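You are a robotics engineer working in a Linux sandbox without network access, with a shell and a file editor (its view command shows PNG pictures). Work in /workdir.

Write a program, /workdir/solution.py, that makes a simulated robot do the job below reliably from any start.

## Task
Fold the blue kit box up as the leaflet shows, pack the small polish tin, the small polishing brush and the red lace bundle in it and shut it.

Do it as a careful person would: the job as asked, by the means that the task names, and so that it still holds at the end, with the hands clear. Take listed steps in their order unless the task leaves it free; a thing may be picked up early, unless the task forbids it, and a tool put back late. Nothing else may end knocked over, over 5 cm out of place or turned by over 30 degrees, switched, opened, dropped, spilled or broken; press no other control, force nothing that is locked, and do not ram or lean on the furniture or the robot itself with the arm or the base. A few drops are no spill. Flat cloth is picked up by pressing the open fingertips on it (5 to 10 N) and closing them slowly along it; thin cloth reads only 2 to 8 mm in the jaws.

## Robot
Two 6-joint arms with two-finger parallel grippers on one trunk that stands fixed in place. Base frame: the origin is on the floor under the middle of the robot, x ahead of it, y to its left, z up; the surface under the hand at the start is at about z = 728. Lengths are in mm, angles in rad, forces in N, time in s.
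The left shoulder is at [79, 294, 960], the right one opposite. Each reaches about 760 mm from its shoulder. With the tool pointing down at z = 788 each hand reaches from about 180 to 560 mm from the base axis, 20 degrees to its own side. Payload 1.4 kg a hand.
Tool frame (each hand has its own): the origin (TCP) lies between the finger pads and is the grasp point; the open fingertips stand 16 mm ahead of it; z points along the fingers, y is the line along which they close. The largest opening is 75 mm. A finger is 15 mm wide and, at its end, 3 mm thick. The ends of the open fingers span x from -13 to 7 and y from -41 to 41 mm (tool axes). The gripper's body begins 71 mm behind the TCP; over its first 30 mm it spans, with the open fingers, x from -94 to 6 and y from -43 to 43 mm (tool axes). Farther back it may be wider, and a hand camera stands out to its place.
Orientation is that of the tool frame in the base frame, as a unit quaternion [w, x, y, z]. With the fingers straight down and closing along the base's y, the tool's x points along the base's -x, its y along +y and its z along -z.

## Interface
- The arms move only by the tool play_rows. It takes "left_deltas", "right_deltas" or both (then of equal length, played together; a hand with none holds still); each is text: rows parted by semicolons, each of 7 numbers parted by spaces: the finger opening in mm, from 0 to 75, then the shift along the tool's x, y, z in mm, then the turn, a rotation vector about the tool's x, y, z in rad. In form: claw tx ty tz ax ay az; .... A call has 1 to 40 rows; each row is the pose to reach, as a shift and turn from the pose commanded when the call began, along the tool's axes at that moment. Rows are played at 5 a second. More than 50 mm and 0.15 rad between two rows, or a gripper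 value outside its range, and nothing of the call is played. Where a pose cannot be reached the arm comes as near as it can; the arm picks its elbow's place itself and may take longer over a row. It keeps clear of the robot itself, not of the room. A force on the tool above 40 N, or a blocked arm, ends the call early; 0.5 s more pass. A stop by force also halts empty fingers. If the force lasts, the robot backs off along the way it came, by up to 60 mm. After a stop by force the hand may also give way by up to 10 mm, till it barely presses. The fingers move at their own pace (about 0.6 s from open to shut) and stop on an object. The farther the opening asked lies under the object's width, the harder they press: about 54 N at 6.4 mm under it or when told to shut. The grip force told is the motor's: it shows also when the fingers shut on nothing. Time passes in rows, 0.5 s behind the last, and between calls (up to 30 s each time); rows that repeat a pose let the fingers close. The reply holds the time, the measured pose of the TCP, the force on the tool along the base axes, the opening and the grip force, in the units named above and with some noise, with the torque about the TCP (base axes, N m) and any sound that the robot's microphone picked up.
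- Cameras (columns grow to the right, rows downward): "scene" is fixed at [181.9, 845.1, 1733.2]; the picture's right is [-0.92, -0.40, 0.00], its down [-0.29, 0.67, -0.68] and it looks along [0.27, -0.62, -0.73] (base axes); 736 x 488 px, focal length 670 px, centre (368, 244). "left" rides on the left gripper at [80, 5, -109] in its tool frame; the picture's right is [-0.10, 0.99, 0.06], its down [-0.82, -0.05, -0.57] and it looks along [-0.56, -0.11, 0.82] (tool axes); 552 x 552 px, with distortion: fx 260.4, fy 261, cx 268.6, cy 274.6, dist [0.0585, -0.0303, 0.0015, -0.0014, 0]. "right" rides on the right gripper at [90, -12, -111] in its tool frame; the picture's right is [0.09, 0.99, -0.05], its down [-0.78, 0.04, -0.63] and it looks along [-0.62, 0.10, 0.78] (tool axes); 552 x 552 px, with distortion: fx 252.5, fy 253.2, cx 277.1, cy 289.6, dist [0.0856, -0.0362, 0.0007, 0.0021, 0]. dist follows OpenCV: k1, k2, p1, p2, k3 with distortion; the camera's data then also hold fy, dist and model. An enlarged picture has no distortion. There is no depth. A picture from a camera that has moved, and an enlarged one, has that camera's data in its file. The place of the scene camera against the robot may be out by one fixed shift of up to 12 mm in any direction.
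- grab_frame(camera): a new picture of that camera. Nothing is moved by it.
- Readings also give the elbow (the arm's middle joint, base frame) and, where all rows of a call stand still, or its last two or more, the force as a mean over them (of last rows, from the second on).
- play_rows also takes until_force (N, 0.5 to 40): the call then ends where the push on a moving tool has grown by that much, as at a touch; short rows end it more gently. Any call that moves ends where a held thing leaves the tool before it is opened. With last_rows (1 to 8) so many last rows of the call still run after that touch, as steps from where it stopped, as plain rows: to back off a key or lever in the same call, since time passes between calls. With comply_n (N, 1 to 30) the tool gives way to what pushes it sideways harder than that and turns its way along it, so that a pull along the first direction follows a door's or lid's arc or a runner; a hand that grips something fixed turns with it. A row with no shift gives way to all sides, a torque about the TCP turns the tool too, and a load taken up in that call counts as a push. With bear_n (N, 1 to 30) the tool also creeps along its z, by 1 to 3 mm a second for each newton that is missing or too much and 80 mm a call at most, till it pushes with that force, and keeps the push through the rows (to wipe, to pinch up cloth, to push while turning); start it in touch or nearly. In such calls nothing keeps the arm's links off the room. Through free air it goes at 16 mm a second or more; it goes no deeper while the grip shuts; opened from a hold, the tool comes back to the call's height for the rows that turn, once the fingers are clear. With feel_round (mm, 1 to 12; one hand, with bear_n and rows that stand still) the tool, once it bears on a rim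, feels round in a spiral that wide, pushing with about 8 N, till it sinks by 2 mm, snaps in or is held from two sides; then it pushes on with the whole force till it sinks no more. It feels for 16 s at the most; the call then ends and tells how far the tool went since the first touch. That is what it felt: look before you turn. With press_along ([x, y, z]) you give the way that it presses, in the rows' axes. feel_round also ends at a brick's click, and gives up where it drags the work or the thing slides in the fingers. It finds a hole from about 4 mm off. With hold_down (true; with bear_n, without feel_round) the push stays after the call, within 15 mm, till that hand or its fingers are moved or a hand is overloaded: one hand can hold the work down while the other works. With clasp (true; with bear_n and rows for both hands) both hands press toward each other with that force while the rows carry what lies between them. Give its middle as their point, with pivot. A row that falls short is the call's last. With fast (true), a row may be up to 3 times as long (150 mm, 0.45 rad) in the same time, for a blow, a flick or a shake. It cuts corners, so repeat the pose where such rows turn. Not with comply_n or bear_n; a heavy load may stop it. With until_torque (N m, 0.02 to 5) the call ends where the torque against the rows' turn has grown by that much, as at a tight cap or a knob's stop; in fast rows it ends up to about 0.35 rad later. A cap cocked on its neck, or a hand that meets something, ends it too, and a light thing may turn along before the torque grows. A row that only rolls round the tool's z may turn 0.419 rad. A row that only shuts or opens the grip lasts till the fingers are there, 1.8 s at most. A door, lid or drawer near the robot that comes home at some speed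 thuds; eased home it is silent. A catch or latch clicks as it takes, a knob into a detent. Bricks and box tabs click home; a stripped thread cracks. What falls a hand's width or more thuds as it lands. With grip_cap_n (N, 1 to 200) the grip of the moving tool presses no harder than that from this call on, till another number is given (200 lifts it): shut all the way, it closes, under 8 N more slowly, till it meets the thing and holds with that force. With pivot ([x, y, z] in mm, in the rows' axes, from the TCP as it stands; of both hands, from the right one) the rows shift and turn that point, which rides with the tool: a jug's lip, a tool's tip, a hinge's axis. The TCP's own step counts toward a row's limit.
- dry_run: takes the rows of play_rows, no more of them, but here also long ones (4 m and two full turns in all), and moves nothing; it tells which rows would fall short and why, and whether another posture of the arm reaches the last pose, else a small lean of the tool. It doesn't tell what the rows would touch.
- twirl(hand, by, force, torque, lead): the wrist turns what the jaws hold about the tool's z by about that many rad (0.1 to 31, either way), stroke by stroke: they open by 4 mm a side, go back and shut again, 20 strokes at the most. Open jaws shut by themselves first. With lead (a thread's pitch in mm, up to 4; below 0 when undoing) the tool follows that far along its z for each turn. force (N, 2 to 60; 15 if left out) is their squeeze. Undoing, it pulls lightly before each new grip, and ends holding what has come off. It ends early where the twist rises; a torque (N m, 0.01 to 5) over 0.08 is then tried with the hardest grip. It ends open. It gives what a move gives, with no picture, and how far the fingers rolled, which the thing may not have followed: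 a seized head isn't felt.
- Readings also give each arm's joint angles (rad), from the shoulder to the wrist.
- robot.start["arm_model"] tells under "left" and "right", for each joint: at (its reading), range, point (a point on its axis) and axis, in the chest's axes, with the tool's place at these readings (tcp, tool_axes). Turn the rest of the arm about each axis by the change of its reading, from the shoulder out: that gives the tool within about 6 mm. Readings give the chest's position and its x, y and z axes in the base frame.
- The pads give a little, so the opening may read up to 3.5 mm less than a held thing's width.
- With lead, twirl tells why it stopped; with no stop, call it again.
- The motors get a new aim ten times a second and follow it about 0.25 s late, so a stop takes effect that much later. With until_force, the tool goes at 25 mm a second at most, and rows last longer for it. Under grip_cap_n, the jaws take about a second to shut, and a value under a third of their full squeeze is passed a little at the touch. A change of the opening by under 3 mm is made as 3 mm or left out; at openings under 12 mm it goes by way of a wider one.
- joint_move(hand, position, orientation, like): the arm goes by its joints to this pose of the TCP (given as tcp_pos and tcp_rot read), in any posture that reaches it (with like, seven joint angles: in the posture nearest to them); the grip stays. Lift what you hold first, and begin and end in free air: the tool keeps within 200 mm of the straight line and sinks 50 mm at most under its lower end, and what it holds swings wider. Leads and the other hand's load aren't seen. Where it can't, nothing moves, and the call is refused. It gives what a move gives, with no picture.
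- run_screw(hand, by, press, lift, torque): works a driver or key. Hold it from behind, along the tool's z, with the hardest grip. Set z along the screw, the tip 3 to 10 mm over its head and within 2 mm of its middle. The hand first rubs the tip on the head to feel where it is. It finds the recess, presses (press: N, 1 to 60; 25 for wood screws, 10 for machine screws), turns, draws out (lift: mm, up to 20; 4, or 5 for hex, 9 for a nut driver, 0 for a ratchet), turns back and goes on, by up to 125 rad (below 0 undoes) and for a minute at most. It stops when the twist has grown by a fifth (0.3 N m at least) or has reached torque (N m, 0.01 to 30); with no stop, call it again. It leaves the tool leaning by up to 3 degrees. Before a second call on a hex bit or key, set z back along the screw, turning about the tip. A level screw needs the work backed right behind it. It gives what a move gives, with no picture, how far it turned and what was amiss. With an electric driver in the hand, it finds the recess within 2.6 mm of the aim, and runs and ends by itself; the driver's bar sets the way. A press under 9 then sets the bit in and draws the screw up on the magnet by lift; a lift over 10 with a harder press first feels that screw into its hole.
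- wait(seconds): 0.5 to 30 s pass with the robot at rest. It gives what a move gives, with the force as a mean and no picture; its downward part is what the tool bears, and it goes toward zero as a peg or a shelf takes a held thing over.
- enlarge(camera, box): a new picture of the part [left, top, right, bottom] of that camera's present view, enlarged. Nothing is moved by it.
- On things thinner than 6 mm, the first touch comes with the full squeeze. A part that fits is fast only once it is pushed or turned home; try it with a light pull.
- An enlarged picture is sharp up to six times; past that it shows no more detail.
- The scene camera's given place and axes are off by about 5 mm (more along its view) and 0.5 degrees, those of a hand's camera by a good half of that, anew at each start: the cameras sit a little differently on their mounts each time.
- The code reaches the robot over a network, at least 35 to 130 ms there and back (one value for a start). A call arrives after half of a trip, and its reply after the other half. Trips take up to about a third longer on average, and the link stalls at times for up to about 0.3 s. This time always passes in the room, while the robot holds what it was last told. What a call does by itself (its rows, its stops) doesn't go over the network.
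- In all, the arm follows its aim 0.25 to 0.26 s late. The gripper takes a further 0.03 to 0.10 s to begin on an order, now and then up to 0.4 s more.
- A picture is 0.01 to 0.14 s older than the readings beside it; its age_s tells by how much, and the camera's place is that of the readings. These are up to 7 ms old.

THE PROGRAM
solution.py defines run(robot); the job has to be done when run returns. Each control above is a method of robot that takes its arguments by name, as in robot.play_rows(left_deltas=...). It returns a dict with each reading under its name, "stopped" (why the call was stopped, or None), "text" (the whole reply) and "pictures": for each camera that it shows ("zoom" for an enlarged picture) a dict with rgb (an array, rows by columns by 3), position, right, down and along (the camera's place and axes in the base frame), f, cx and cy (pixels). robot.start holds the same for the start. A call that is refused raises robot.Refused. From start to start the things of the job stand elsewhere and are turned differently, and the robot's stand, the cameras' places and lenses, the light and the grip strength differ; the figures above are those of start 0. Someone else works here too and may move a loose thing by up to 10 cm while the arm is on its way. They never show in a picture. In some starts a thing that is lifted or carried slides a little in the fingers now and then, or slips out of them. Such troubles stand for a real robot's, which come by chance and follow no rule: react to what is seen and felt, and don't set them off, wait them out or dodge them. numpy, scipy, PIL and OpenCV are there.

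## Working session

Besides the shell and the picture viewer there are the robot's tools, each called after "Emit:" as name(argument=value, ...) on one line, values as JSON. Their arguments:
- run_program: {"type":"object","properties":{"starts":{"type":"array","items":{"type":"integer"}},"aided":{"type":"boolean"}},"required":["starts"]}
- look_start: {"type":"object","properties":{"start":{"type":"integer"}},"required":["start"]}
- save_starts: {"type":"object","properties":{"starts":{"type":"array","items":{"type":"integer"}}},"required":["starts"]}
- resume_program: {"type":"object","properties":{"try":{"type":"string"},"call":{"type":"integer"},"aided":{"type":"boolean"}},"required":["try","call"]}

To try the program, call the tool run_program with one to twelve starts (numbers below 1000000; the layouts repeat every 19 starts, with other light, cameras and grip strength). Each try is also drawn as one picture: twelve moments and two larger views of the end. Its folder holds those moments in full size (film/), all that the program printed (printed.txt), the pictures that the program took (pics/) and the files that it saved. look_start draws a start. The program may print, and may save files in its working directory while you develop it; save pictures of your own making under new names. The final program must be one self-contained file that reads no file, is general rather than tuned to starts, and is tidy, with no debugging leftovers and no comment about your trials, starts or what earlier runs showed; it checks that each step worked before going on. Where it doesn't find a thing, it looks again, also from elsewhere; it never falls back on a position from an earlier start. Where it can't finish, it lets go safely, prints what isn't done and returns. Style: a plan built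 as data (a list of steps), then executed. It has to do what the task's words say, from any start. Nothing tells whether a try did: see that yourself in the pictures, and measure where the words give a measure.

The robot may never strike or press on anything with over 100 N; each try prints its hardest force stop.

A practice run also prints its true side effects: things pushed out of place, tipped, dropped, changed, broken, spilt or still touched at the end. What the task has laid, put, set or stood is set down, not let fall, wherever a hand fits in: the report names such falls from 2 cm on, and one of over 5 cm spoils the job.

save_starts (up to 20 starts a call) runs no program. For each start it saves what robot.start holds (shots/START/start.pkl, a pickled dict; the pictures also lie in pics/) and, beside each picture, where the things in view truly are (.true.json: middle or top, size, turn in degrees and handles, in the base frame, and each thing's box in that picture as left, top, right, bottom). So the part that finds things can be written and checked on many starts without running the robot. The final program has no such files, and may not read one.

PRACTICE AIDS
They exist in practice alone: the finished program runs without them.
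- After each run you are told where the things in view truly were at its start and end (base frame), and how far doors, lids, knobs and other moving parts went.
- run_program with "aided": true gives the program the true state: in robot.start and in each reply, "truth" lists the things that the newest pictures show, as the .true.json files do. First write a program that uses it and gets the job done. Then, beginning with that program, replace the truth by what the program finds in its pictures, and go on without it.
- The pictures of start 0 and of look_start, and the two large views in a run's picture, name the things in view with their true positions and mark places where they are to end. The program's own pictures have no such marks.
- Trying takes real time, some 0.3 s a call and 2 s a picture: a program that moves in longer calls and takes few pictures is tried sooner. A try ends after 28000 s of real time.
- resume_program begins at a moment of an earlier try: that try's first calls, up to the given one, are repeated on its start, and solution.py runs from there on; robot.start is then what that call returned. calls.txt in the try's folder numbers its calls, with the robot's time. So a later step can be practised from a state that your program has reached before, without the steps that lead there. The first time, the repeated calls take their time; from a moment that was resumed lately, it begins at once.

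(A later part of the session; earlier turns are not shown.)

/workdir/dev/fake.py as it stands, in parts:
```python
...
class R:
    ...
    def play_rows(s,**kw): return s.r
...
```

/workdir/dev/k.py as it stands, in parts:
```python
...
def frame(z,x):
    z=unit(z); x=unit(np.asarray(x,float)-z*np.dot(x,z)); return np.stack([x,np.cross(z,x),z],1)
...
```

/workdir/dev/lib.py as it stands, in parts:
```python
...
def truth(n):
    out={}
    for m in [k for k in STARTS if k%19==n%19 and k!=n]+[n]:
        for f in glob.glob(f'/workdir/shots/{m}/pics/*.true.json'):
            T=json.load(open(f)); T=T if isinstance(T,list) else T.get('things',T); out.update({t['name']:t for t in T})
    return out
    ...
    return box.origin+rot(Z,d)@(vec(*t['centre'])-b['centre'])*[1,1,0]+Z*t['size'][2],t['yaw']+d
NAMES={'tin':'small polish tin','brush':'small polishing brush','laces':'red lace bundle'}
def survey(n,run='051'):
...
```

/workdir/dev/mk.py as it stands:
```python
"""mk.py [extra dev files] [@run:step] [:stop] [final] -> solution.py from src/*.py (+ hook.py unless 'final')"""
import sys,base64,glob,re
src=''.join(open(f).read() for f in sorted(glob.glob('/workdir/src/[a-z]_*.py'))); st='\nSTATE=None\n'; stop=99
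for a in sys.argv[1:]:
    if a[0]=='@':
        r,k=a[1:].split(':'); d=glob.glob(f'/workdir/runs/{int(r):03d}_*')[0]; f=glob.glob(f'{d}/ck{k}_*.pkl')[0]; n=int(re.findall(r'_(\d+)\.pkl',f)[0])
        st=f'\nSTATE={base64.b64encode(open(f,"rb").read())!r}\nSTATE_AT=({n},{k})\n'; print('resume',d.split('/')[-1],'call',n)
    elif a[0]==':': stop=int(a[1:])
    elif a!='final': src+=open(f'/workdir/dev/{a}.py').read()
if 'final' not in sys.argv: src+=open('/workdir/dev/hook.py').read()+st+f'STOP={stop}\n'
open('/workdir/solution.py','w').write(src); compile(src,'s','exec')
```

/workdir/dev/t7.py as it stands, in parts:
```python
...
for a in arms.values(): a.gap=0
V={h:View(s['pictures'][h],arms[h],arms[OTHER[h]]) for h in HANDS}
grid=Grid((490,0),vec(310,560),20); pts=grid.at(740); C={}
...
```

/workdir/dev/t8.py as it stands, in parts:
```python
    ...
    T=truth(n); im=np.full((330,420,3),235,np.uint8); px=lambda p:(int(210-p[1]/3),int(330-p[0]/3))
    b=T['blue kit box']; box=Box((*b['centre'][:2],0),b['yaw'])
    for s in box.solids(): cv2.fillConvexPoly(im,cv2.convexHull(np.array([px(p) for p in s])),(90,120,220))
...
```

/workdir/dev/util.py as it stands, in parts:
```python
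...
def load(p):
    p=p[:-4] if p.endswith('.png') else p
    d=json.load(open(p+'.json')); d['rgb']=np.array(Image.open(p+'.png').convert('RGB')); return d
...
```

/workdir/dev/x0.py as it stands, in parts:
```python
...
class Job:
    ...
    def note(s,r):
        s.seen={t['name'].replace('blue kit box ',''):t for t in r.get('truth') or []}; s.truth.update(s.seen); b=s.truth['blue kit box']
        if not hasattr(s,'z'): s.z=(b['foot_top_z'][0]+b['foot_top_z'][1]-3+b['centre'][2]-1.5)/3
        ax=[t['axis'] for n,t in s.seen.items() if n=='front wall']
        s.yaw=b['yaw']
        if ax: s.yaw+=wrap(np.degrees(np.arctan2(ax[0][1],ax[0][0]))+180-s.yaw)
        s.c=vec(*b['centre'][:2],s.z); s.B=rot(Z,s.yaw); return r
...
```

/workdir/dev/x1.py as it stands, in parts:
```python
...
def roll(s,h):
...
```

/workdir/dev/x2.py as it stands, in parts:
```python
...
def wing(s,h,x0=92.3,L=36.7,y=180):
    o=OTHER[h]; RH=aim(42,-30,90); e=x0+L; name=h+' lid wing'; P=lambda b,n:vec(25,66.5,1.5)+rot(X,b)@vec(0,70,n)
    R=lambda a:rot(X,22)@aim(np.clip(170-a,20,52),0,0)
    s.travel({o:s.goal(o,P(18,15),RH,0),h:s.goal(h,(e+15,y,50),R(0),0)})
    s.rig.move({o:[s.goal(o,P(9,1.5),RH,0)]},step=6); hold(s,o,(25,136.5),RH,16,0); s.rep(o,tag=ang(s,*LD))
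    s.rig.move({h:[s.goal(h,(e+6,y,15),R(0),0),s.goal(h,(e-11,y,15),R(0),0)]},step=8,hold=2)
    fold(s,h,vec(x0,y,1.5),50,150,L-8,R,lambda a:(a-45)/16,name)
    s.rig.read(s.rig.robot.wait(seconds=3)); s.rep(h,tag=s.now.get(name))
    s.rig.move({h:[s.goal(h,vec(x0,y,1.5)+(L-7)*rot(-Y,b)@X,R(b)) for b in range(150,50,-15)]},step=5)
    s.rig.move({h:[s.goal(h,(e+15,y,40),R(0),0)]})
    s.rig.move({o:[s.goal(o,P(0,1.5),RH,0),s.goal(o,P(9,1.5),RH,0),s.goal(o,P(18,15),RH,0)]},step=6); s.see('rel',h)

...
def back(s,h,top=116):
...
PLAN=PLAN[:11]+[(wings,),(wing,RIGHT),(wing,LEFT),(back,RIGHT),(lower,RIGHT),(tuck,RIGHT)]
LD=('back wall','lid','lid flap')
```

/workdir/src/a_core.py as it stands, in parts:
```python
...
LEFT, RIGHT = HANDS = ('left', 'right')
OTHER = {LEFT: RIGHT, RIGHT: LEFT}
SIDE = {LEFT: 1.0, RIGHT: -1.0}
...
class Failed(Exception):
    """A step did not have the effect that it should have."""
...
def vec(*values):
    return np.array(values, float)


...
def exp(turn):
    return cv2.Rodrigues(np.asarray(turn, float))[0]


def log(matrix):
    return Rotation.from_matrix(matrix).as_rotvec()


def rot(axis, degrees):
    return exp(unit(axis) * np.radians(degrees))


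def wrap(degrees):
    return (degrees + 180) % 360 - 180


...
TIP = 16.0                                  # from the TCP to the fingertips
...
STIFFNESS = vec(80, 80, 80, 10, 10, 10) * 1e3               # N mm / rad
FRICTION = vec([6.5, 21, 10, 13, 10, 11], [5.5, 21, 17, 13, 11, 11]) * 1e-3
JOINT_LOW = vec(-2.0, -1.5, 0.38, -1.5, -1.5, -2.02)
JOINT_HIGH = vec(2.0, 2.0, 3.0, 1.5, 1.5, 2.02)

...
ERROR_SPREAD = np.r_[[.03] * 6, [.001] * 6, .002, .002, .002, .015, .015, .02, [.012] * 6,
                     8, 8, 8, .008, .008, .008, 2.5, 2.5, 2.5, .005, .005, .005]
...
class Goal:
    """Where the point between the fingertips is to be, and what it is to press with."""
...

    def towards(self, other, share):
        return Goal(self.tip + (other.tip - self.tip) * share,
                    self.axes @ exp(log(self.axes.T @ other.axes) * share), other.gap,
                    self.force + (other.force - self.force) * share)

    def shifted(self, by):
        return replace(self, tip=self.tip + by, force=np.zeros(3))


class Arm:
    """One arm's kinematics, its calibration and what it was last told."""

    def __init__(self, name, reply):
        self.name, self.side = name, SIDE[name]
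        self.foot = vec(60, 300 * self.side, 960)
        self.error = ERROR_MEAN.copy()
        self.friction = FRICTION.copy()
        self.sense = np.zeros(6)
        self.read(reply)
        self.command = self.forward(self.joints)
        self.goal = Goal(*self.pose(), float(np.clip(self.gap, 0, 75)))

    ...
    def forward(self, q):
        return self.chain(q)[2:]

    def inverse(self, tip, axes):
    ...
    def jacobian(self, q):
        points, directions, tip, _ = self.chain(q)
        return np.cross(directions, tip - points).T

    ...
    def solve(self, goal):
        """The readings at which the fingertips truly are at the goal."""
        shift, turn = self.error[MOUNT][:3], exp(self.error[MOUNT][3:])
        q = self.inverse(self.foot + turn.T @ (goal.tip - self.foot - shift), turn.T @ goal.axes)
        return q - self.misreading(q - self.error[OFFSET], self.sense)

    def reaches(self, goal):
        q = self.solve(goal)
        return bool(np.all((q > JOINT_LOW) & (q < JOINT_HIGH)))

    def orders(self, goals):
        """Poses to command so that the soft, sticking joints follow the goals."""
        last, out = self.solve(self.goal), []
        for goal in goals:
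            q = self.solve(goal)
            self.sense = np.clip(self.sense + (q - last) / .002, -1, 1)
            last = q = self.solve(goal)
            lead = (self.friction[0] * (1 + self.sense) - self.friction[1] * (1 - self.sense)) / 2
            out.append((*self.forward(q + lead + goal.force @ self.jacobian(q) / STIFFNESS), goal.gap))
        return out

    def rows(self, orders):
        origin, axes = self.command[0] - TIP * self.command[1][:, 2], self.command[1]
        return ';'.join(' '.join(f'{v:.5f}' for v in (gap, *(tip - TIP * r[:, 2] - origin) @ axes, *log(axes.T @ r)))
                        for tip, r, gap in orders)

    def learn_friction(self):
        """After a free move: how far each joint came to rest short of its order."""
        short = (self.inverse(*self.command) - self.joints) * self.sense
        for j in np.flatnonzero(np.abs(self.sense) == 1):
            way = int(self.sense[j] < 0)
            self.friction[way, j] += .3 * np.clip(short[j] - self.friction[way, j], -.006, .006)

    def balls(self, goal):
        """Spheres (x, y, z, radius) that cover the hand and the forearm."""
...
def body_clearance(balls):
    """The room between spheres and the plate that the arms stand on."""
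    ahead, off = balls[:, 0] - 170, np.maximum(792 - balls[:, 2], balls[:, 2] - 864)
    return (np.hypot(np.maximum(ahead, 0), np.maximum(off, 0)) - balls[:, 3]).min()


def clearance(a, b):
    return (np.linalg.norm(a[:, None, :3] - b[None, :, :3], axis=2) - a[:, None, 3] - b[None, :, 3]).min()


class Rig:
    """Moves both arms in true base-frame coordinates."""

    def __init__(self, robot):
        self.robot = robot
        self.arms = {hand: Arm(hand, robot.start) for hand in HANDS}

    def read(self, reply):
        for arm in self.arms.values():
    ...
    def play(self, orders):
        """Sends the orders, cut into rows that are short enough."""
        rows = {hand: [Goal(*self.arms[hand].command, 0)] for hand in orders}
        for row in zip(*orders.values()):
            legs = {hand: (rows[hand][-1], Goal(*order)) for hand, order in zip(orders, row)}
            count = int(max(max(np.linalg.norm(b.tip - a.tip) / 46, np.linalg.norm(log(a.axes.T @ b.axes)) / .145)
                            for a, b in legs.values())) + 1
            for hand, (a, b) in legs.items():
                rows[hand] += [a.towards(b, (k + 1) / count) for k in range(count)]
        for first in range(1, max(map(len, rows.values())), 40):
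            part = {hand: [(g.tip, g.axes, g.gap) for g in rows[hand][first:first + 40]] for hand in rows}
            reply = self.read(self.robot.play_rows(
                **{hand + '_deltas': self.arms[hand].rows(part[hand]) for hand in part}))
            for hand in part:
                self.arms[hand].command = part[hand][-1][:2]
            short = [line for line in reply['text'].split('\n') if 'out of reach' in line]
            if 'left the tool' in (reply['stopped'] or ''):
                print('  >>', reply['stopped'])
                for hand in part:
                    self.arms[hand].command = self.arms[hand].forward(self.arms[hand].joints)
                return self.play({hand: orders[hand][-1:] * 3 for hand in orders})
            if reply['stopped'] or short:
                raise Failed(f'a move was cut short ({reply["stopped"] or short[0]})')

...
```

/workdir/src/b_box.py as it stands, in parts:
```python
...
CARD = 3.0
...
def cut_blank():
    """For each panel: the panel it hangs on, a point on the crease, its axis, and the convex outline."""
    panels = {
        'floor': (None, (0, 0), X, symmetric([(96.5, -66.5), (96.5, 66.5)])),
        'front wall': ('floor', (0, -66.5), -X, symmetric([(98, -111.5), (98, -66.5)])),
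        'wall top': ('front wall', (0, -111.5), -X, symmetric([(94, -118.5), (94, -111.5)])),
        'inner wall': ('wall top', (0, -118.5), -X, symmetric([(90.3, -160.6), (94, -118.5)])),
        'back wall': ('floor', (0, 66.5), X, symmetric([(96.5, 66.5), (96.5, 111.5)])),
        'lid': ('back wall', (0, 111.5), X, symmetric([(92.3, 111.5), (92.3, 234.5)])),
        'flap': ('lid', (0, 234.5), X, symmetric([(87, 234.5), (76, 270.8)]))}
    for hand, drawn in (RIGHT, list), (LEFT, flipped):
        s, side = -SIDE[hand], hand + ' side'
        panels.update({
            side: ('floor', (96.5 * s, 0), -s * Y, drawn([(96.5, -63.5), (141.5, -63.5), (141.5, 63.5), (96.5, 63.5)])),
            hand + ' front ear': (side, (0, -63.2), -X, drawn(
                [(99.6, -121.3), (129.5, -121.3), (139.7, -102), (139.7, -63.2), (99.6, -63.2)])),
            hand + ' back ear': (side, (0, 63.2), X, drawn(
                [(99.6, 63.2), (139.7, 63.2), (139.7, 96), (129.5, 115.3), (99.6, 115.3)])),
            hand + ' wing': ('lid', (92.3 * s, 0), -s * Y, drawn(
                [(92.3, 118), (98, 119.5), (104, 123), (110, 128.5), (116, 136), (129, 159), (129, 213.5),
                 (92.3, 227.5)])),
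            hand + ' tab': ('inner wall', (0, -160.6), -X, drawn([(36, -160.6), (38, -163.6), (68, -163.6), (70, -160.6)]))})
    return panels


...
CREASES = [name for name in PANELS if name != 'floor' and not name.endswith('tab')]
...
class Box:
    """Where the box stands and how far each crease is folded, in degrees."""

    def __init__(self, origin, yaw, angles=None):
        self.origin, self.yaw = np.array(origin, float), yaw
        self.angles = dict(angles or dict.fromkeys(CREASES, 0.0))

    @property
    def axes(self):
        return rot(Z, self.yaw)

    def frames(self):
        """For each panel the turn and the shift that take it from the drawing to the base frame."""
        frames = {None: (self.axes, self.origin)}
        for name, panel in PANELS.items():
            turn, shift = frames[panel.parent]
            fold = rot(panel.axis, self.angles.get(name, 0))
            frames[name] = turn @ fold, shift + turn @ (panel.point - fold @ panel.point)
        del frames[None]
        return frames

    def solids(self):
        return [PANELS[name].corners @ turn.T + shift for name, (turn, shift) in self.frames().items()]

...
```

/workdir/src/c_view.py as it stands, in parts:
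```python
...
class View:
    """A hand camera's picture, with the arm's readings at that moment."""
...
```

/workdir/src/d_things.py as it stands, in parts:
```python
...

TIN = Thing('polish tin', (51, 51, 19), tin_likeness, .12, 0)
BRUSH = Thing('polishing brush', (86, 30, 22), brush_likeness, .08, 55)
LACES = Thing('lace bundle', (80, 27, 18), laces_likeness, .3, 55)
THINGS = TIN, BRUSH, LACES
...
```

```bash
cd /workdir && python3 - <<'E'
s=open('src/a_core.py').read()
s=s.replace('''JOINT_LOW = vec(-2.0, -1.5, 0.38, -1.5, -1.5, -2.02)
JOINT_HIGH = vec(2.0, 2.0, 3.0, 1.5, 1.5, 2.02)''','''JOINT_LOW = vec(-2.0, -1.5, 0.38, -1.53, -1.53, -2.05)
JOINT_HIGH = vec(2.0, 2.0, 3.04, 1.53, 1.53, 2.05)''')
s=s.replace('''    def reaches(self, goal):
        q = self.solve(goal)
        return bool(np.all((q > JOINT_LOW) & (q < JOINT_HIGH)))
''','''    def reaches(self, goal):
        q = self.solve(goal)
        return bool(np.all((q > JOINT_LOW + .03) & (q < JOINT_HIGH - .03)))

    def eased(self, goal):
        """The goal, with the hand leaning back as far as the wrist needs it to."""
        for _ in range(12):
            q = self.solve(goal)
            if q[3] < JOINT_HIGH[3] - .05 and q[2] > JOINT_LOW[2] + .1:
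                break
            goal = replace(goal, axes=rot(exp(Z * q[0]) @ Y, -3) @ goal.axes)
        return goal

    def lacking(self):
        """The force that would take the fingertips the rest of the way to their goal."""
        j = self.jacobian(self.joints)
        return np.linalg.solve(j / STIFFNESS @ j.T, self.goal.tip - self.pose()[0])
''')
s=s.replace('''            out.append((*self.forward(q + lead + goal.force @ self.jacobian(q) / STIFFNESS), goal.gap))
''','''            order = q + lead + goal.force @ self.jacobian(q) / STIFFNESS
            out.append(Goal(*self.forward(np.clip(order, JOINT_LOW, JOINT_HIGH)), goal.gap))
''')
s=s.replace('''        origin, axes = self.command[0] - TIP * self.command[1][:, 2], self.command[1]
        return ';'.join(' '.join(f'{v:.5f}' for v in (gap, *(tip - TIP * r[:, 2] - origin) @ axes, *log(axes.T @ r)))
                        for tip, r, gap in orders)
''','''        origin, axes = self.command.tcp, self.command.axes
        return ';'.join(' '.join(f'{v:.5f}' for v in (order.gap, *(order.tcp - origin) @ axes, *log(axes.T @ order.axes)))
                        for order in orders)
''')
s=s.replace("self.command = self.forward(self.joints)\n","self.command = Goal(*self.forward(self.joints), self.gap)\n")
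s=s.replace("self.inverse(*self.command)","self.inverse(self.command.tip, self.command.axes)")
s=s.replace('''    def towards(self, other, share):''','''    @property
    def tcp(self):
        return self.tip - TIP * self.axes[:, 2]

    def steps_to(self, other, step, turn):
        return 1 + int(max(np.linalg.norm(other.tip - self.tip) / step, np.linalg.norm(other.force - self.force) / 2,
                           np.linalg.norm(log(self.axes.T @ other.axes)) / turn))

    def towards(self, other, share):''')
s=s.replace('''    def shifted(self, by):
        return replace(self, tip=self.tip + by, force=np.zeros(3))
''','''    def shifted(self, by=0):
        return replace(self, tip=self.tip + by, force=np.zeros(3))

    def drawn_back(self, by):
        return self.shifted(-by * self.axes[:, 2])

    def raised_to(self, level):
        return self.shifted(Z * max(0, level - self.tip[2]))
''')
s=s[:s.index('class Rig:')]+'''def subdivide(starts, paths, step, turn):
    """Cuts the hands' paths into short steps, as many for one hand as for the other."""
    fine = {hand: [starts[hand]] for hand in paths}
    for i in range(max(map(len, paths.values()))):
        legs = {hand: (fine[hand][-1], path[min(i, len(path) - 1)]) for hand, path in paths.items()}
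        count = max(a.steps_to(b, step, turn) for a, b in legs.values())
        for hand, (a, b) in legs.items():
            fine[hand] += [a.towards(b, (k + 1) / count) for k in range(count)]
    return {hand: path[1:] for hand, path in fine.items()}


class Rig:
    """Moves both arms in true base-frame coordinates."""

    def __init__(self, robot):
        self.robot = robot
        self.arms = {hand: Arm(hand, robot.start) for hand in HANDS}
        self.clicks = 0

    def read(self, reply):
        for arm in self.arms.values():
            arm.read(reply)
        self.clicks += reply['text'].count('click')
        return reply

    def wait(self, seconds):
        self.read(self.robot.wait(seconds=seconds))

    def move(self, paths, step=20, turn=.08, hold=1):
        """Takes each hand through its list of goals; the hands keep in step."""
        orders = {}
        for hand, path in subdivide({hand: arm.goal for hand, arm in self.arms.items()}, paths, step, turn).items():
            orders[hand] = self.arms[hand].orders(path)
            orders[hand] += orders[hand][-1:] * hold
            self.arms[hand].goal = path[-1]
        rows = subdivide({hand: arm.command for hand, arm in self.arms.items()}, orders, 46, .145)
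        for first in range(0, max(map(len, rows.values())), 40):
            self.play({hand: rows[hand][first:first + 40] for hand in rows})

    def play(self, rows):
        reply = self.read(self.robot.play_rows(**{hand + '_deltas': self.arms[hand].rows(rows[hand]) for hand in rows}))
        short = [line for line in reply['text'].splitlines() if 'out of reach' in line]
        for hand, path in rows.items():
            arm = self.arms[hand]
            arm.command = path[-1]
            if reply['stopped'] or any(line.startswith(hand) for line in short):
                arm.command = Goal(*arm.forward(arm.joints), arm.goal.gap)
                arm.goal = Goal(*arm.pose(), arm.goal.gap)
        if reply['stopped'] or short:
            raise Failed(f'a move was cut short ({reply["stopped"] or short[0]})')

    def travel(self, goals, level, hold=2):
        """Takes the hands up to a level, across with the wrists turning the way they can, and down to the goals."""
        paths = {}
        for hand, goal in goals.items():
            arm = self.arms[hand]
            start, end = (arm.eased(g.raised_to(level)) for g in (arm.goal, goal))
            postures = np.linspace(arm.inverse(start.tip, start.axes), arm.inverse(end.tip, end.axes), 4)
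            paths[hand] = [arm.eased(Goal(tip, arm.forward(q)[1], gap)) for tip, q, gap in
                           zip(np.linspace(start.tip, end.tip, 4), postures, [start.gap] + [end.gap] * 3)] + [goal]
        self.move(paths, step=28, turn=.12, hold=hold)

    def realign(self, hand):
        """After a stop the commanded pose is known only roughly; a joint move sets it afresh."""
        order = self.arms[hand].command
        self.read(self.robot.joint_move(hand=hand, position=order.tcp.tolist(),
                                        orientation=np.roll(Rotation.from_matrix(order.axes).as_quat(), 1).tolist()))
'''
open('src/a_core.py','w').write(s)
E
cat > src/e_job.py <<'E'


# ------------------------------------------------------- the hands at the box
#
# Poses are told in the box frame as for the right hand; for the left hand they are mirrored.

UPRIGHT = vec([0, -1, 0], [-1, 0, 0], [0, 0, -1])


def aim(lean=0, toward=0, spin=0):
    """Tool axes: the wrist leans toward one heading, and the jaws close along another."""
    return rot(Z, toward) @ rot(Y, lean) @ rot(Z, spin - toward) @ UPRIGHT


def pose(point, axes, gap=0, force=(0, 0, 0), at=(0, 0, 0)):
    """The goal that brings a spot of the hand (from between its fingertips, in tool axes) to the point."""
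    return Goal(point - axes @ at, axes, gap, vec(*force))


def placed(frame, hand, goal):
    """The goal in the base frame."""
    mirror = frame.axes * (-SIDE[hand], 1, 1)
    return Goal(frame.origin + mirror @ goal.tip, mirror @ goal.axes * (1, -SIDE[hand], 1), goal.gap, mirror @ goal.force)


def both(value):
    return dict.fromkeys(HANDS, value)


LOOKOUT = pose((135, -15, 115), aim(0, 0, 10))


class Job:
    """The robot and what it knows about the table."""

    def __init__(self, robot):
        self.rig = Rig(robot)
        self.arms = self.rig.arms
        self.doubts = {arm: np.diag(ERROR_SPREAD ** 2) for arm in self.arms.values()}
        self.box = self.table = None
        self.places, self.stations = {}, {}

    def move(self, paths, **pace):
        self.rig.move({hand: [placed(self.box, hand, goal) for goal in path] for hand, path in paths.items()}, **pace)

    def travel(self, goals, level=90, hold=2):
        self.rig.travel({hand: placed(self.box, hand, goal) for hand, goal in goals.items()},
                        self.box.origin[2] + level, hold)

    def local(self, hand, vector):
        return vector @ self.box.axes * (-SIDE[hand], 1, 1)

    def where(self, hand, at=(0, 0, 0)):
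        """Where a spot of the hand has got to."""
        tip, axes = self.arms[hand].pose()
        return self.local(hand, tip + axes * (1, -SIDE[hand], 1) @ at - self.box.origin)

    def hold_down(self, hand, force):
        """Sets the hand down on the card under it and presses."""
        goal = self.arms[hand].goal
        goal = goal.shifted(Z * (self.box.origin[2] + CARD - goal.tip[2]))
        self.rig.move({hand: [goal, replace(goal, force=-force * Z)]}, step=6)

    def ease_off(self, hand):
        goal = self.arms[hand].goal
        self.rig.move({hand: [goal.shifted(), goal.shifted(15 * Z)]}, step=6)

    def snap(self, hands=HANDS):
        """Pictures from hands that have come to rest in free air."""
        views = []
        for hand in hands:
            self.arms[hand].learn_friction()
            picture = self.rig.robot.grab_frame(camera=hand)['pictures'][hand]
            views.append(View(picture, self.arms[hand], self.arms[OTHER[hand]]))
        return views

    def look_from(self, poses, level=90):
        views = []
        for goal in poses:
            self.rig.travel({hand: arm.eased(placed(self.box, hand, goal)) for hand, arm in self.arms.items()},
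                            self.box.origin[2] + level, hold=4)
            views += self.snap()
        return views

    def look(self, expected={}):
        """Measures the box anew; the creases that were worked on are sought over their whole range."""
        views = self.look_from([LOOKOUT])
        self.box = refit_box(self.box, views, expected)
        return views


class Push:
    """Moves a hand against a resistance, adding the force that its lag asks for."""

    def __init__(self, job, hand, gain=.6):
        self.job, self.hand, self.gain, self.extra = job, hand, gain, np.zeros(3)

    def to(self, goal, low, high, axes=np.eye(3), hold=1):
        """The force is kept between low and high along the axes."""
        force = np.clip(goal.force @ axes + self.extra, low, high)
        self.go(replace(goal, force=axes @ force), hold)
        self.extra = force + (self.gain * self.job.local(self.hand, self.job.arms[self.hand].lacking()) - goal.force) @ axes

    def go(self, goal, hold):
        self.job.move({self.hand: [goal]}, step=6, hold=hold)


class BracedPush(Push):
    """A push that the other hand takes up; the goals move along with that hand."""

    def __init__(self, job, hand):
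        super().__init__(job, hand, .5)
        self.brace = job.arms[OTHER[hand]]
        self.start = self.brace.pose()

    def go(self, goal, hold):
        goal, (tip, axes) = placed(self.job.box, self.hand, goal), self.brace.pose()
        turn = exp(Z * log(axes @ self.start[1].T))
        goal.tip[:2] = (tip + turn @ (goal.tip - self.start[0]))[:2]
        self.job.rig.move({self.hand: [goal], self.brace.name: [replace(self.brace.goal, force=vec(*-goal.force[:2], -8))]},
                          step=6, hold=2)


class Hinge:
    """A crease as the hands meet it."""

    def __init__(self, point, axis, flat):
        self.point, self.axis, self.flat = vec(*point), axis, flat

    def axes(self, angle):
        """Outward along the panel, the way that it folds, and along the crease."""
        out = rot(self.axis, angle) @ self.flat
        return np.c_[out, np.cross(self.axis, out), self.axis]

    def at(self, angle, out, ahead=0, along=0):
        return self.point + self.axes(angle) @ (out, ahead, along)

    def swing(self, goal, angle):
        turn = rot(self.axis, angle)
        return Goal(self.point + turn @ (goal.tip - self.point), turn @ goal.axes, goal.gap, turn @ goal.force)


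SIDE_HINGE = Hinge((96.5, 0, 1.5), -Y, X)
FRONT_HINGE = Hinge((0, -66.5, 1.5), -X, -Y)
BACK_HINGE = Hinge((0, 66.5, 1.5), X, Y)
WING_HINGE = Hinge((92.3, 180, 1.5), -Y, X)
FINGER_BACK = (0, 1.5, 0)
E
cat > src/g_fold.py <<'E'


# ------------------------------------------------------------------ folding

def pry_side(job, hand):
    """Presses the backs of the fingers on the side's cut edge and raises it, so that it stays ajar."""
    def on_edge(angle, inward, upward, out=45):
        return pose(SIDE_HINGE.at(angle, out - .35 * inward, -1.5), aim(-angle / 2), 0,
                    SIDE_HINGE.axes(angle) @ (-inward, upward, 0), FINGER_BACK)

    job.move({hand: [on_edge(0, 0, 0, 52), on_edge(0, 0, -1, 50)]}, step=5)
    job.move({hand: [on_edge(0, 2, -1), on_edge(0, 4, -1.5)]}, step=4)
    job.move({hand: [on_edge(0, 10, -4)]}, step=4)
    for angle in range(0, 45, 6):
        job.move({hand: [on_edge(angle, 10, min(.24 * angle, 4.9))]}, step=5, hold=0)
        if np.hypot(*(job.where(hand, FINGER_BACK) - SIDE_HINGE.point)[::2]) < 35:
            return
    job.move({hand: [on_edge(30, 7, 2.5), on_edge(18, 2, 0), on_edge(18, 0, 0, 55)]}, step=5)


def fold_side(job, hand):
    """Pries the side ajar, wedges a finger under it and folds it well past upright, since it springs back."""
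    def wedge(point, force=(0, 0, 0), lean=45):
        return pose(point, aim(lean), 30, force, (0, -15, 0))

    def folding(angle, out, ahead=0, force=0):
        return pose(SIDE_HINGE.at(angle, out, ahead), aim(np.clip(170 - angle, 15, 45)), 0,
                    SIDE_HINGE.axes(angle)[:, 1] * force, FINGER_BACK)

    helper = OTHER[hand]
    job.travel({helper: pose((30, 0, 20), aim(25, 0, 90), 20), hand: pose((150, 0, 25), aim())})
    job.hold_down(helper, 28)
    pry_side(job, hand)
    job.move({hand: [wedge((150, 0, 40), lean=20), wedge((150, 0, 8))]}, turn=.12)
    job.move({hand: [wedge((148, 0, 2), (0, 0, -.5)), wedge((130, 0, 2), (-1, 0, -.5))]}, step=5)
    push = Push(job, hand)
    for angle in 12, 30, 50, 70, 90:
        axes = SIDE_HINGE.axes(angle)
        push.to(wedge(SIDE_HINGE.at(angle, 33, -1.5), 5 * axes[:, 1]), (-2, -1, -1), (2, 14, 1), axes)
    job.move({hand: [wedge((112, 0, 32), (-1, 0, 0)), wedge((128, 0, 22)), wedge((150, 0, 25)),
                     pose((145, 0, 18), aim(45)), pose((130, 0, 18), aim(45))]}, step=8)
    push = Push(job, hand)
    for angle in 45, 70, 90, 110, 128, 138, 149, 149, 149, 149, 149:
        push.to(folding(angle, 36, -1.5, angle / 35 if angle < 130 else 9), (-2, -1, -1), (2, 12, 1), SIDE_HINGE.axes(angle))
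    job.rig.wait(5)
    job.move({hand: [folding(angle, 38) for angle in range(136, 60, -12)]}, step=5)
    job.ease_off(helper)
    job.look({hand + ' side': 85, hand + ' front ear': -13, hand + ' back ear': -13})


def fold_ear(job, hand, end):
    """Sweeps an ear in over the floor, pushing low down so that the side stays upright."""
    way = 1 if end == 'back' else -1
    hinge, helper = Hinge((96.5, 63.2 * way, 0), Z * way, Y * way), OTHER[hand]

    def on_ear(angle, out, height, force=1, facing=None):
        facing = angle if facing is None else facing
        axes = aim(np.interp(facing, (50, 110), (30, 12)), 0, np.clip(90 + way * (facing - 90), 10, 100 if way > 0 else 130))
        return pose(hinge.at(angle, out) + height * Z, axes, 0, force * hinge.axes(angle)[:, 1])

    job.travel({helper: pose((55, 0, 20), aim(22, 0, 10)), hand: pose((125, 106 * way, 12), on_ear(0, 0, 0).axes)}, 70)
    job.hold_down(helper, 20)
    for part in ([(-15, 45, 12), (10, 45, 12), (35, 45, 12)], [(55, 43, 14)], [(75, 40, 18)], [(95, 37, 22)],
                 [(115, 37, 22), (136, 38, 20)]):
        job.move({hand: [on_ear(*spot) for spot in part]}, step=6)
    job.rig.wait(3)
    job.move({hand: [on_ear(angle, 42, 20, 0, 136) for angle in (115, 90, 70, 50)]}, step=8)
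    job.ease_off(helper)
    job.look({f'{hand} {end} ear': 88})


def grip_sides(job, grip):
    """Takes a side wall in each hand."""
    job.travel(both(replace(grip.drawn_back(45), gap=36)))
    job.move(both([replace(grip, gap=36)]), step=10)
    job.move(both([grip]), hold=3)


def release_sides(job, grip):
    job.move(both([replace(grip, gap=30)]), hold=3)
    job.move(both([replace(grip.drawn_back(50), gap=30)]))


def rock(job, hinge, grip, by):
    """Rocks the tray over a crease, so that the table bends the panel beyond it."""
    grip_sides(job, grip)
    job.move(both([replace(hinge.swing(grip, -angle), force=-min(angle / 8, 3) * Z) for angle in np.linspace(0, by, 6)]))
    job.rig.wait(3)
    job.move(both([hinge.swing(grip, -angle) for angle in np.linspace(by, 0, 7)]))
    release_sides(job, grip)


def start_front_wall(job):
    rock(job, FRONT_HINGE, pose((98, -20, 20), aim(15, 90)), 46)
    job.look({'front wall': 21, 'left side': 87, 'right side': 87})


def start_back_wall(job):
    rock(job, BACK_HINGE, pose((98, -12, 20), aim(37, -90)), 46)
    job.look({'back wall': 18})


def lock_front_wall(job, hand):
    """Raises the front wall, rolls its inner wall over the ears, squeezes both and presses the tabs home."""
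    def on_inner_wall(angle):
        top = FRONT_HINGE.at(90, 45, 0, -25) + 7 * FRONT_HINGE.axes(90 + min(90, .6 * angle))[:, 0]
        return top + FRONT_HINGE.axes(90 + angle) @ (31, -2.5, 0)

    helper, axes, pressing = OTHER[hand], aim(18, 0, 90), aim(28, 0, 20)
    job.travel({helper: pose((45, 15, 20), pressing), hand: pose((25, -166, 20), axes)}, 70)
    job.hold_down(helper, 28)
    for angles in (22, 35, 50), (65, 80), (95,):
        push = Push(job, hand)
        for angle in angles:
            way = FRONT_HINGE.axes(angle)
            push.to(pose(FRONT_HINGE.at(angle, 93) + (25, -4, -14), axes, 0, 3 * way[:, 1]), (-2, -1, -1), (2, 7, 1), way)
    for angle in range(30, 166, 15):
        point = on_inner_wall(angle)
        gap = 0 if angle < 40 else min(56, point[1] + 84)
        job.move({hand: [pose(point - Y * gap / 2, axes, gap, 7 * FRONT_HINGE.axes(90 + angle)[:, 1])]}, step=6)
    job.move({hand: [pose((25, -63, 16), axes, 5)]}, hold=5)
    job.ease_off(helper)
    job.travel({helper: pose((55, -60, 55), pressing)}, 65)
    job.move({hand: [pose((25, -63, 16), axes, 8)]}, hold=5)
    job.move({helper: [pose((55, -60, 48), pressing)]}, hold=2)
    job.move({helper: [pose((55, -60, 48), pressing, 0, -30 * Z)]}, hold=5)
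    job.move({hand: [pose((25, -63, 16), axes, 40)]}, hold=3)
    job.ease_off(helper)
    job.move({hand: [pose((25, -63, 70), axes, 40)]})
    job.look({'front wall': 89.5, 'wall top': 84.5, 'inner wall': 95})


def start_wings(job):
    """Takes a lid wing in each hand and turns them up, one after the other."""
    def on_wing(angle, gap=0, off=(0, 0, 0)):
        return BACK_HINGE.swing(pose(WING_HINGE.at(angle, 20) + off - 2 * Y, aim(90 - angle) @ rot(Y, -12), gap), slope)

    slope = job.box.angles['back wall']
    job.travel(both(on_wing(35, 50, (25, 0, -8))))
    job.move(both([on_wing(35, 50, (-8, 0, -12))]), step=10)
    job.move(both([on_wing(35, 30, (-3, 0, -9)), on_wing(35, 15, (0, 0, -4)), on_wing(35)]), hold=4)
    for right, left in ((60, 80, 105), (35, 35, 35)), ((85, 65, 55, 55), (55, 75, 90, 105)):
        job.move({RIGHT: [*map(on_wing, right)], LEFT: [*map(on_wing, left)]}, hold=6)
    job.move({RIGHT: [on_wing(57)], LEFT: [on_wing(80), on_wing(57)]})
    job.move(both([on_wing(57, 14)]), hold=3)
    job.move(both([on_wing(57, 14, (22, 0, 34))]))
    job.look({'left wing': 54, 'right wing': 54})


def fold_wing(job, hand):
    """Presses the lid on the table and folds a wing almost flat on it; it springs back to upright."""
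    def facing(angle):
        return rot(X, 22) @ aim(np.clip(170 - angle, 20, 52))

    helper, holding, slope = OTHER[hand], aim(42, -30, 90), job.box.angles['back wall']
    way_down = [pose(BACK_HINGE.at(angle, 70, off, 25), holding) for angle, off in ((slope, 15), (slope / 2, 1.5), (0, 1.5))]
    job.travel({helper: way_down[0], hand: pose((144, 180, 50), facing(0))})
    job.move({helper: way_down[1:]}, step=6)
    job.hold_down(helper, 16)
    job.move({hand: [pose((135, 180, 15), facing(0)), pose((118, 180, 15), facing(0))]}, step=8, hold=2)
    push, reached = Push(job, hand), 50
    for _ in range(16):
        angle = min(reached + 20, 153)
        axes, force = WING_HINGE.axes(angle), (angle - 45) / 16
        push.to(pose(WING_HINGE.at(angle, 27.5, .37 * force - 1.5), facing(angle), 0, force * axes[:, 1], FINGER_BACK),
                (-1, 0, 0), (1, force + 8, 0), axes, hold=2)
        x, _, z = job.where(hand, FINGER_BACK) - WING_HINGE.at(angle, 0, .37 * force - 1.5)
        reached = np.degrees(np.arctan2(z, x)) % 360
        if reached > 148:
            break
    job.rig.wait(3)
    job.move({hand: [pose(WING_HINGE.at(angle, 30), facing(angle)) for angle in range(150, 50, -15)]}, step=5)
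    job.move({hand: [pose((144, 180, 40), facing(0))]})
    job.move({helper: way_down[::-1]}, step=6)
    job.look({hand + ' wing': 99})


def on_lid(back, lid, goal):
    """A goal told from the lid's crease as if the lid stood upright, at these angles of back wall and lid."""
    turn = rot(X, back + lid - 90)
    return Goal(BACK_HINGE.at(back, 45) + turn @ goal.tip, turn @ goal.axes, goal.gap, turn @ goal.force)


def raise_back_and_fold_flap(job, hand):
    """Forks the flap, swings back wall and lid upright, then grips the flap and turns it in."""
    def forking(angle):
        return rot(Z, np.interp(angle, (20, 80), (-25, 0))) @ aim(55, 0, np.interp(angle, (20, 90), (10, 90)))

    def under_flap(angle, along, force=0):
        return pose(BACK_HINGE.at(angle, 186, -1.5, along), forking(angle), 50, force * BACK_HINGE.axes(angle)[:, 1], (0, -25, 0))

    def on_flap(back, lid, flap, gap=0):
        return on_lid(back, lid, pose((30, 0, 123) + 14 * rot(X, flap) @ Z, rot(X, flap) @ forking(90), gap))

    helper, low = OTHER[hand], job.box.angles['back wall'] - 6.5
    job.travel({helper: pose((45, -22, 20), aim(28, -40, 70)), hand: under_flap(low, 140)}, 100)
    job.hold_down(helper, 24)
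    job.move({hand: [under_flap(low, 64)]}, step=10)
    job.move({hand: [under_flap(angle, np.interp(angle, (35, 80), (60, 30)), 1.5) for angle in np.linspace(low + 11, 96, 6)]})
    job.move({hand: [on_lid(90, 8, pose((30, -12, 137), forking(90), 26)), on_flap(90, 8, 0)]}, hold=6)
    job.move({hand: [on_flap(75, 0, 40), on_flap(60, 0, 80), on_flap(42, 0, 116)]}, hold=2)
    job.rig.wait(2.5)
    job.move({hand: [on_flap(47, 0, 66)]})
    job.move({hand: [on_flap(47, 0, 66, 16)]}, hold=3)
    job.move({hand: [on_flap(47, 0, 66, 16).drawn_back(100)]})
    job.ease_off(helper)
    job.look({'back wall': 40, 'lid': 6, 'flap': 61})
E
cat > src/i_shut.py <<'E'


# ----------------------------------------------------------------- shutting

FAR_TIP, NEAR_TIP = (4, -20, 0), (4, 20, 0)
WALL_GRIP = pose((79, -63.2, 41.5), aim(57, 0, 90), 2)


def lower_lid(job, hand):
    """One hand holds the front wall while the other swings the lid over, till the wings are in."""
    def behind_lid(back, lid, off=0, force=(0, 0, 0), aside=0):
        total = back + lid
        toward = np.interp(total, (50, 90), (-20, 0))
        spot = on_lid(back, lid, pose((np.interp(total, (50, 85), (55, 0)) + aside, 2 + off, 98), UPRIGHT)).tip
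        return pose(spot, aim(55, toward, toward + np.interp(total, (90, 136, 158), (0, 40, 64))), 40, force, FAR_TIP)

    helper, rest = OTHER[hand], (job.box.angles['back wall'], job.box.angles['lid'])
    job.travel({helper: replace(WALL_GRIP.shifted(22 * Z), gap=28), hand: behind_lid(*rest, 28, aside=75)}, 100)
    job.move({helper: [replace(WALL_GRIP, gap=28)]}, step=10, hold=3)
    job.move({helper: [WALL_GRIP]}, hold=4)
    job.move({hand: [behind_lid(*rest, 28)], helper: [replace(WALL_GRIP, force=-8 * Z)]}, step=10)
    push = BracedPush(job, hand)
    job.move({hand: [behind_lid(55, 8, 14, (0, -.7, .3)), behind_lid(70, 10, 5, (0, -1.2, 0))]}, step=10, hold=2)
    job.move({hand: [behind_lid(85, 13, 0, (0, -1.7, 0))]}, step=10, hold=2)
    for lid, y, z in (26, -1.7, -.7), (39, -1.4, -1.5), (50, -1, -2), (60, -.7, -2.2), (68, -.5, -2.2):
        for _ in range(2):
            push.to(behind_lid(88, lid, 0, (0, y, z)), (-1, -3, -4), (1, 0, 1))


def shut_lid(job, hand):
    """One finger bears on the lid while the other pushes the flap in; the other hand backs the box up."""
    def rolled(by):
        return rot(X, np.interp(by, (0, 30), (0, 18))) @ aim(55, 0, np.interp(by, (-22, 0, 30), (64, 90, 105)))

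    def backing(point, force=(0, 0, 0)):
        return pose(point, aim(20), 70, force, (4, -35, 0))

    helper = OTHER[hand]
    lower_lid(job, hand)
    crease = Hinge((0, 72, 48), -X, -Y)
    out = np.linalg.norm((job.where(hand, FAR_TIP) - crease.point)[1:])
    push = BracedPush(job, hand)
    for by in -8, 4, 4:
        push.to(pose(crease.at(20.6, out), rolled(by), 40, -2.2 * Z, FAR_TIP), (-.5, -.3, -5), (.5, .5, 0))
    opened = replace(WALL_GRIP, gap=20)
    job.move({helper: [WALL_GRIP, opened]}, hold=2)
    job.move({helper: [opened.shifted(vec(25, 0, 20)), pose((140, -50, 75), opened.axes, 20), pose((135, 85, 70), aim(30, 0, 30), 50),
                       backing((35, 84, 50)), backing((35, 80, 8))]}, turn=.12)
    job.move({helper: [backing((35, 75, 2)), backing((35, 75, 0), -8 * Z)]}, step=5)
    push = BracedPush(job, hand)
    for y, z, by, force in (-53, 79, 10, 2), (-47, 76, 16, 4), (-44, 73, 22, 5.5), (-44, 67, 25, 5.5), (-45, 61, 28, 5.5), (-46, 56, 28, 5.5):
        for _ in range(2):
            push.to(pose((0, y, z), rolled(by), 40, (0, force, -2.5), NEAR_TIP), (-1, 0, -6), (1, 12, 0))
    spot = job.where(hand, FAR_TIP)
    job.move({hand: [pose(spot, rolled(by), 40, -2 * Z, FAR_TIP) for by in (20, 0, -15)],
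              helper: [backing((35, 75, 0), -8 * Z)]}, step=6, hold=2)
    push = BracedPush(job, hand)
    for z in 60, 60, 53, 53, 49, 49:
        push.to(pose((0, spot[1] - 3, z), rolled(-15), 40, -2 * Z, FAR_TIP), (-.5, -.3, -8), (.5, .5, 0))
    job.rig.wait(4)
    job.ease_off(hand)
    job.move({helper: [backing((35, 75, 0)), backing((35, 88, 10)), backing((60, 90, 90))]})
    job.look({'back wall': 88, 'lid': 93, 'flap': 86})
E
cat > dev/hook.py <<'E'

# ---- dev hook
import pickle,base64,io,types,sys,time
np.set_printoptions(precision=1,suppress=True,linewidth=200)
SHORT=lambda n:''.join(w[0] for w in n.split())
TNAME=lambda c:'blue kit box '+c.replace('wing','lid wing').replace('flap','lid flap')
NAMES={'polish tin':'small polish tin','polishing brush':'small polishing brush','lace bundle':'red lace bundle'}
class D: pass
def L(*a): print(*a,file=D.log,flush=True)
def print(*a,_p=print,**k):
    _p(*a,**k)
    if 'file' not in k: L(*a)
class Count:
    def __init__(s,r): s.r=r; s.n=0; s.start=r.start; s.Refused=r.Refused; s.truth={}; s.note(r.start); s.clock=0
    def note(s,r):
        s.seen={t['name']:t for t in r.get('truth') or []}; s.truth.update(s.seen); s.clock=r.get('clock',s.__dict__.get('clock'))
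        for l in r.get('text','').split('\n'):
            if 'heard' in l or 'stopped' in l or 'out of reach' in l: L('  >>',l[:260])
        return r
    def __getattr__(s,k):
        def f(**kw): s.n+=1; return s.note(getattr(s.r,k)(**kw))
        return f
class P(pickle.Pickler):
    def persistent_id(s,o):
        if isinstance(o,Count): return 'robot'
        if isinstance(o,(type,types.FunctionType)) and globals().get(o.__name__) is o: return o.__name__
        if isinstance(o,Thing): return [k for k in ('TIN','BRUSH','LACES') if globals()[k] is o][0]
class U(pickle.Unpickler):
    def persistent_load(s,k): return D.robot if k=='robot' else globals()[k]
def dumps(o):
    import zlib
    f=io.BytesIO(); P(f,4).dump(o); return zlib.compress(f.getvalue())
def true_box(job):
    T=D.robot.truth; b=T.get('blue kit box')
    if not b: return None
    yaw=b['yaw']; ax=D.robot.seen.get('blue kit box front wall',{}).get('axis')
    if ax: yaw+=wrap(np.degrees(np.arctan2(ax[1],ax[0]))+180-yaw)
    return Box((*b['centre'][:2],b['foot_top_z'][0]),yaw,{c:T.get(TNAME(c),{}).get('now',0) for c in CREASES})
def compare(job,tag=''):
    t=true_box(job); b=job.box
    if b is None: return
    if t is None: return L('  fit',tag,b.origin,'%.1f'%b.yaw,' '.join('%s=%.0f'%(SHORT(c),b.angles[c]) for c in CREASES if abs(b.angles[c])>2))
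    L('  fit',tag,t.origin,'%.1f'%t.yaw,'err',b.origin-t.origin,'%.1f'%wrap(b.yaw-t.yaw),' '.join('%s=%.0f'%(SHORT(c),t.angles[c])+('(%+.0f)'%(b.angles[c]-t.angles[c]) if abs(b.angles[c]-t.angles[c])>2.5 else '') for c in CREASES if abs(t.angles[c])>2 or abs(b.angles[c])>2.5))
def wrapm(cls,name):
    def deco(f):
        old=getattr(cls,name); setattr(cls,name,lambda s,*a,**k:f(old,s,*a,**k))
    return deco
@wrapm(Rig,'move')
def _(old,rig,paths,*a,**k):
    job=D.job; fr=sys._getframe(2); who=[]
    while fr and fr.f_code.co_name not in('attempt','run'):
        if fr.f_code.co_name not in('move','go','to','<lambda>','_'): who.append(fr.f_code.co_name[:9])
        fr=fr.f_back
    fine=subdivide({h:a.goal for h,a in rig.arms.items()},paths,20,.1); B={h:[rig.arms[h].balls(g) for g in fine[h]] for h in fine}; n=len(next(iter(B.values()))); warn=''
    bc=min(body_clearance(b) for h in B for b in B[h]); ac=min(clearance(*[B[h][i] if h in B else rig.arms[h].balls(rig.arms[h].goal) for h in HANDS]) for i in range(n))
    if bc<3: warn+=' !!body%.0f'%bc
    if ac<0: warn+=' !!arms%.0f'%ac
    for h in fine:
        q=np.array([rig.arms[h].solve(g) for g in fine[h]]); ex=np.maximum(q-JOINT_HIGH,JOINT_LOW-q).max(0)
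        if ex.max()>0: warn+=' !!%sJ%d+%.2f'%(h[0],ex.argmax()+1,ex.max())
    try: old(rig,paths,*a,**k)
    finally:
        s=''
        if job.box is not None:
            for h in paths:
                a=rig.arms[h]; r=lambda v:','.join('%.0f'%x for x in v)
                s+=' %s(%s lag %s%s g%.1f)'%(h[0],r(job.where(h)),r(job.local(h,a.goal.tip-a.pose()[0])),' F '+r(job.local(h,a.goal.force)) if a.goal.force.any() else '',a.gap)
        t=true_box(job)
        if t:
            s+=''.join(' %s=%.0f'%(SHORT(c),t.angles[c]) for c in CREASES if abs(t.angles[c]-D.last.angles[c])>1.5)
            for c in CREASES:
                if abs(t.angles[c]-D.last.angles[c])>1.5: D.last.angles[c]=t.angles[c]
            if np.linalg.norm((t.origin-D.last.origin)[:2])>1.5 or abs(t.yaw-D.last.yaw)>1: s+=' box%.0f,%.0f,%.1f'%(*t.origin[:2],t.yaw); D.last.origin,D.last.yaw=t.origin,t.yaw
        L('   ',D.robot.n,who[0] if who else '',s.replace('-0,','0,').replace('-0 ','0 ')+warn)
@wrapm(View,'__init__')
def _(old,v,pic,arm,other):
    old(v,pic,arm,other); v.n=D.robot.n
    D.shots[D.robot.n]=(arm.name,{k:x for k,x in pic.items() if k!='rgb'},{a.name:(a.joints,a.sense,a.gap,a.error) for a in (arm,other)},dict(D.robot.truth),dict(D.robot.seen),D.k,D.job.box and (D.job.box.origin.copy(),D.job.box.yaw,dict(D.job.box.angles)))
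    pickle.dump(D.shots,open('shots.pkl','wb'))
@wrapm(Job,'look')
def _(old,job,expected={}):
    D.looks[D.robot.n]=expected; pickle.dump(D.looks,open('looks.pkl','wb'))
    r=old(job,expected); compare(job,D.robot.n); t=true_box(job)
    if CHEAT and t: job.box=Box((*t.origin[:2]+job.__dict__.setdefault('off',job.box.origin[:2]-t.origin[:2]),job.box.origin[2]),t.yaw+job.__dict__.setdefault('offy',job.box.yaw-t.yaw),t.angles)
    return r
_attempt=attempt
def attempt(job,step):
    D.job=job; D.k=k=PLAN.index(step); L('##',k,step.name,'t=%.0f'%D.robot.clock,'cpu %.0f'%time.process_time())
    if k>=STOP: raise StopIteration
    r=_attempt(job,step); compare(job,'end')
    open(f'ck{k+1}_{D.robot.n}.pkl','wb').write(dumps(job)); return r
def run(robot):
    import zlib
    D.log=open('log.txt','w'); D.robot=robot=Count(robot); D.last=Box((0,0,0),0); D.shots={}; D.looks={}; k=0
    if STATE: job=U(io.BytesIO(zlib.decompress(base64.b64decode(STATE)))).load(); robot.n,k=STATE_AT
    else: job=Job(robot)
    try: execute(job,PLAN[k:])
    except StopIteration: pass
    L('## end t=%.0f'%robot.clock,'calls',robot.n)
E
sed -i "s/    elif a!='final'/    elif a=='cheat': pass\n    elif a!='final'/; s/+f'STOP={stop}\\\\n'/+f'STOP={stop}\\\\nCHEAT={\"cheat\" in sys.argv}\\\\n'/" dev/mk.py; tail -4 dev/mk.py
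```

```text
    elif a=='cheat': pass
    elif a!='final': src+=open(f'/workdir/dev/{a}.py').read()
if 'final' not in sys.argv: src+=open('/workdir/dev/hook.py').read()+st+f'STOP={stop}\nCHEAT={"cheat" in sys.argv}\n'
open('/workdir/solution.py','w').write(src); compile(src,'s','exec')
```

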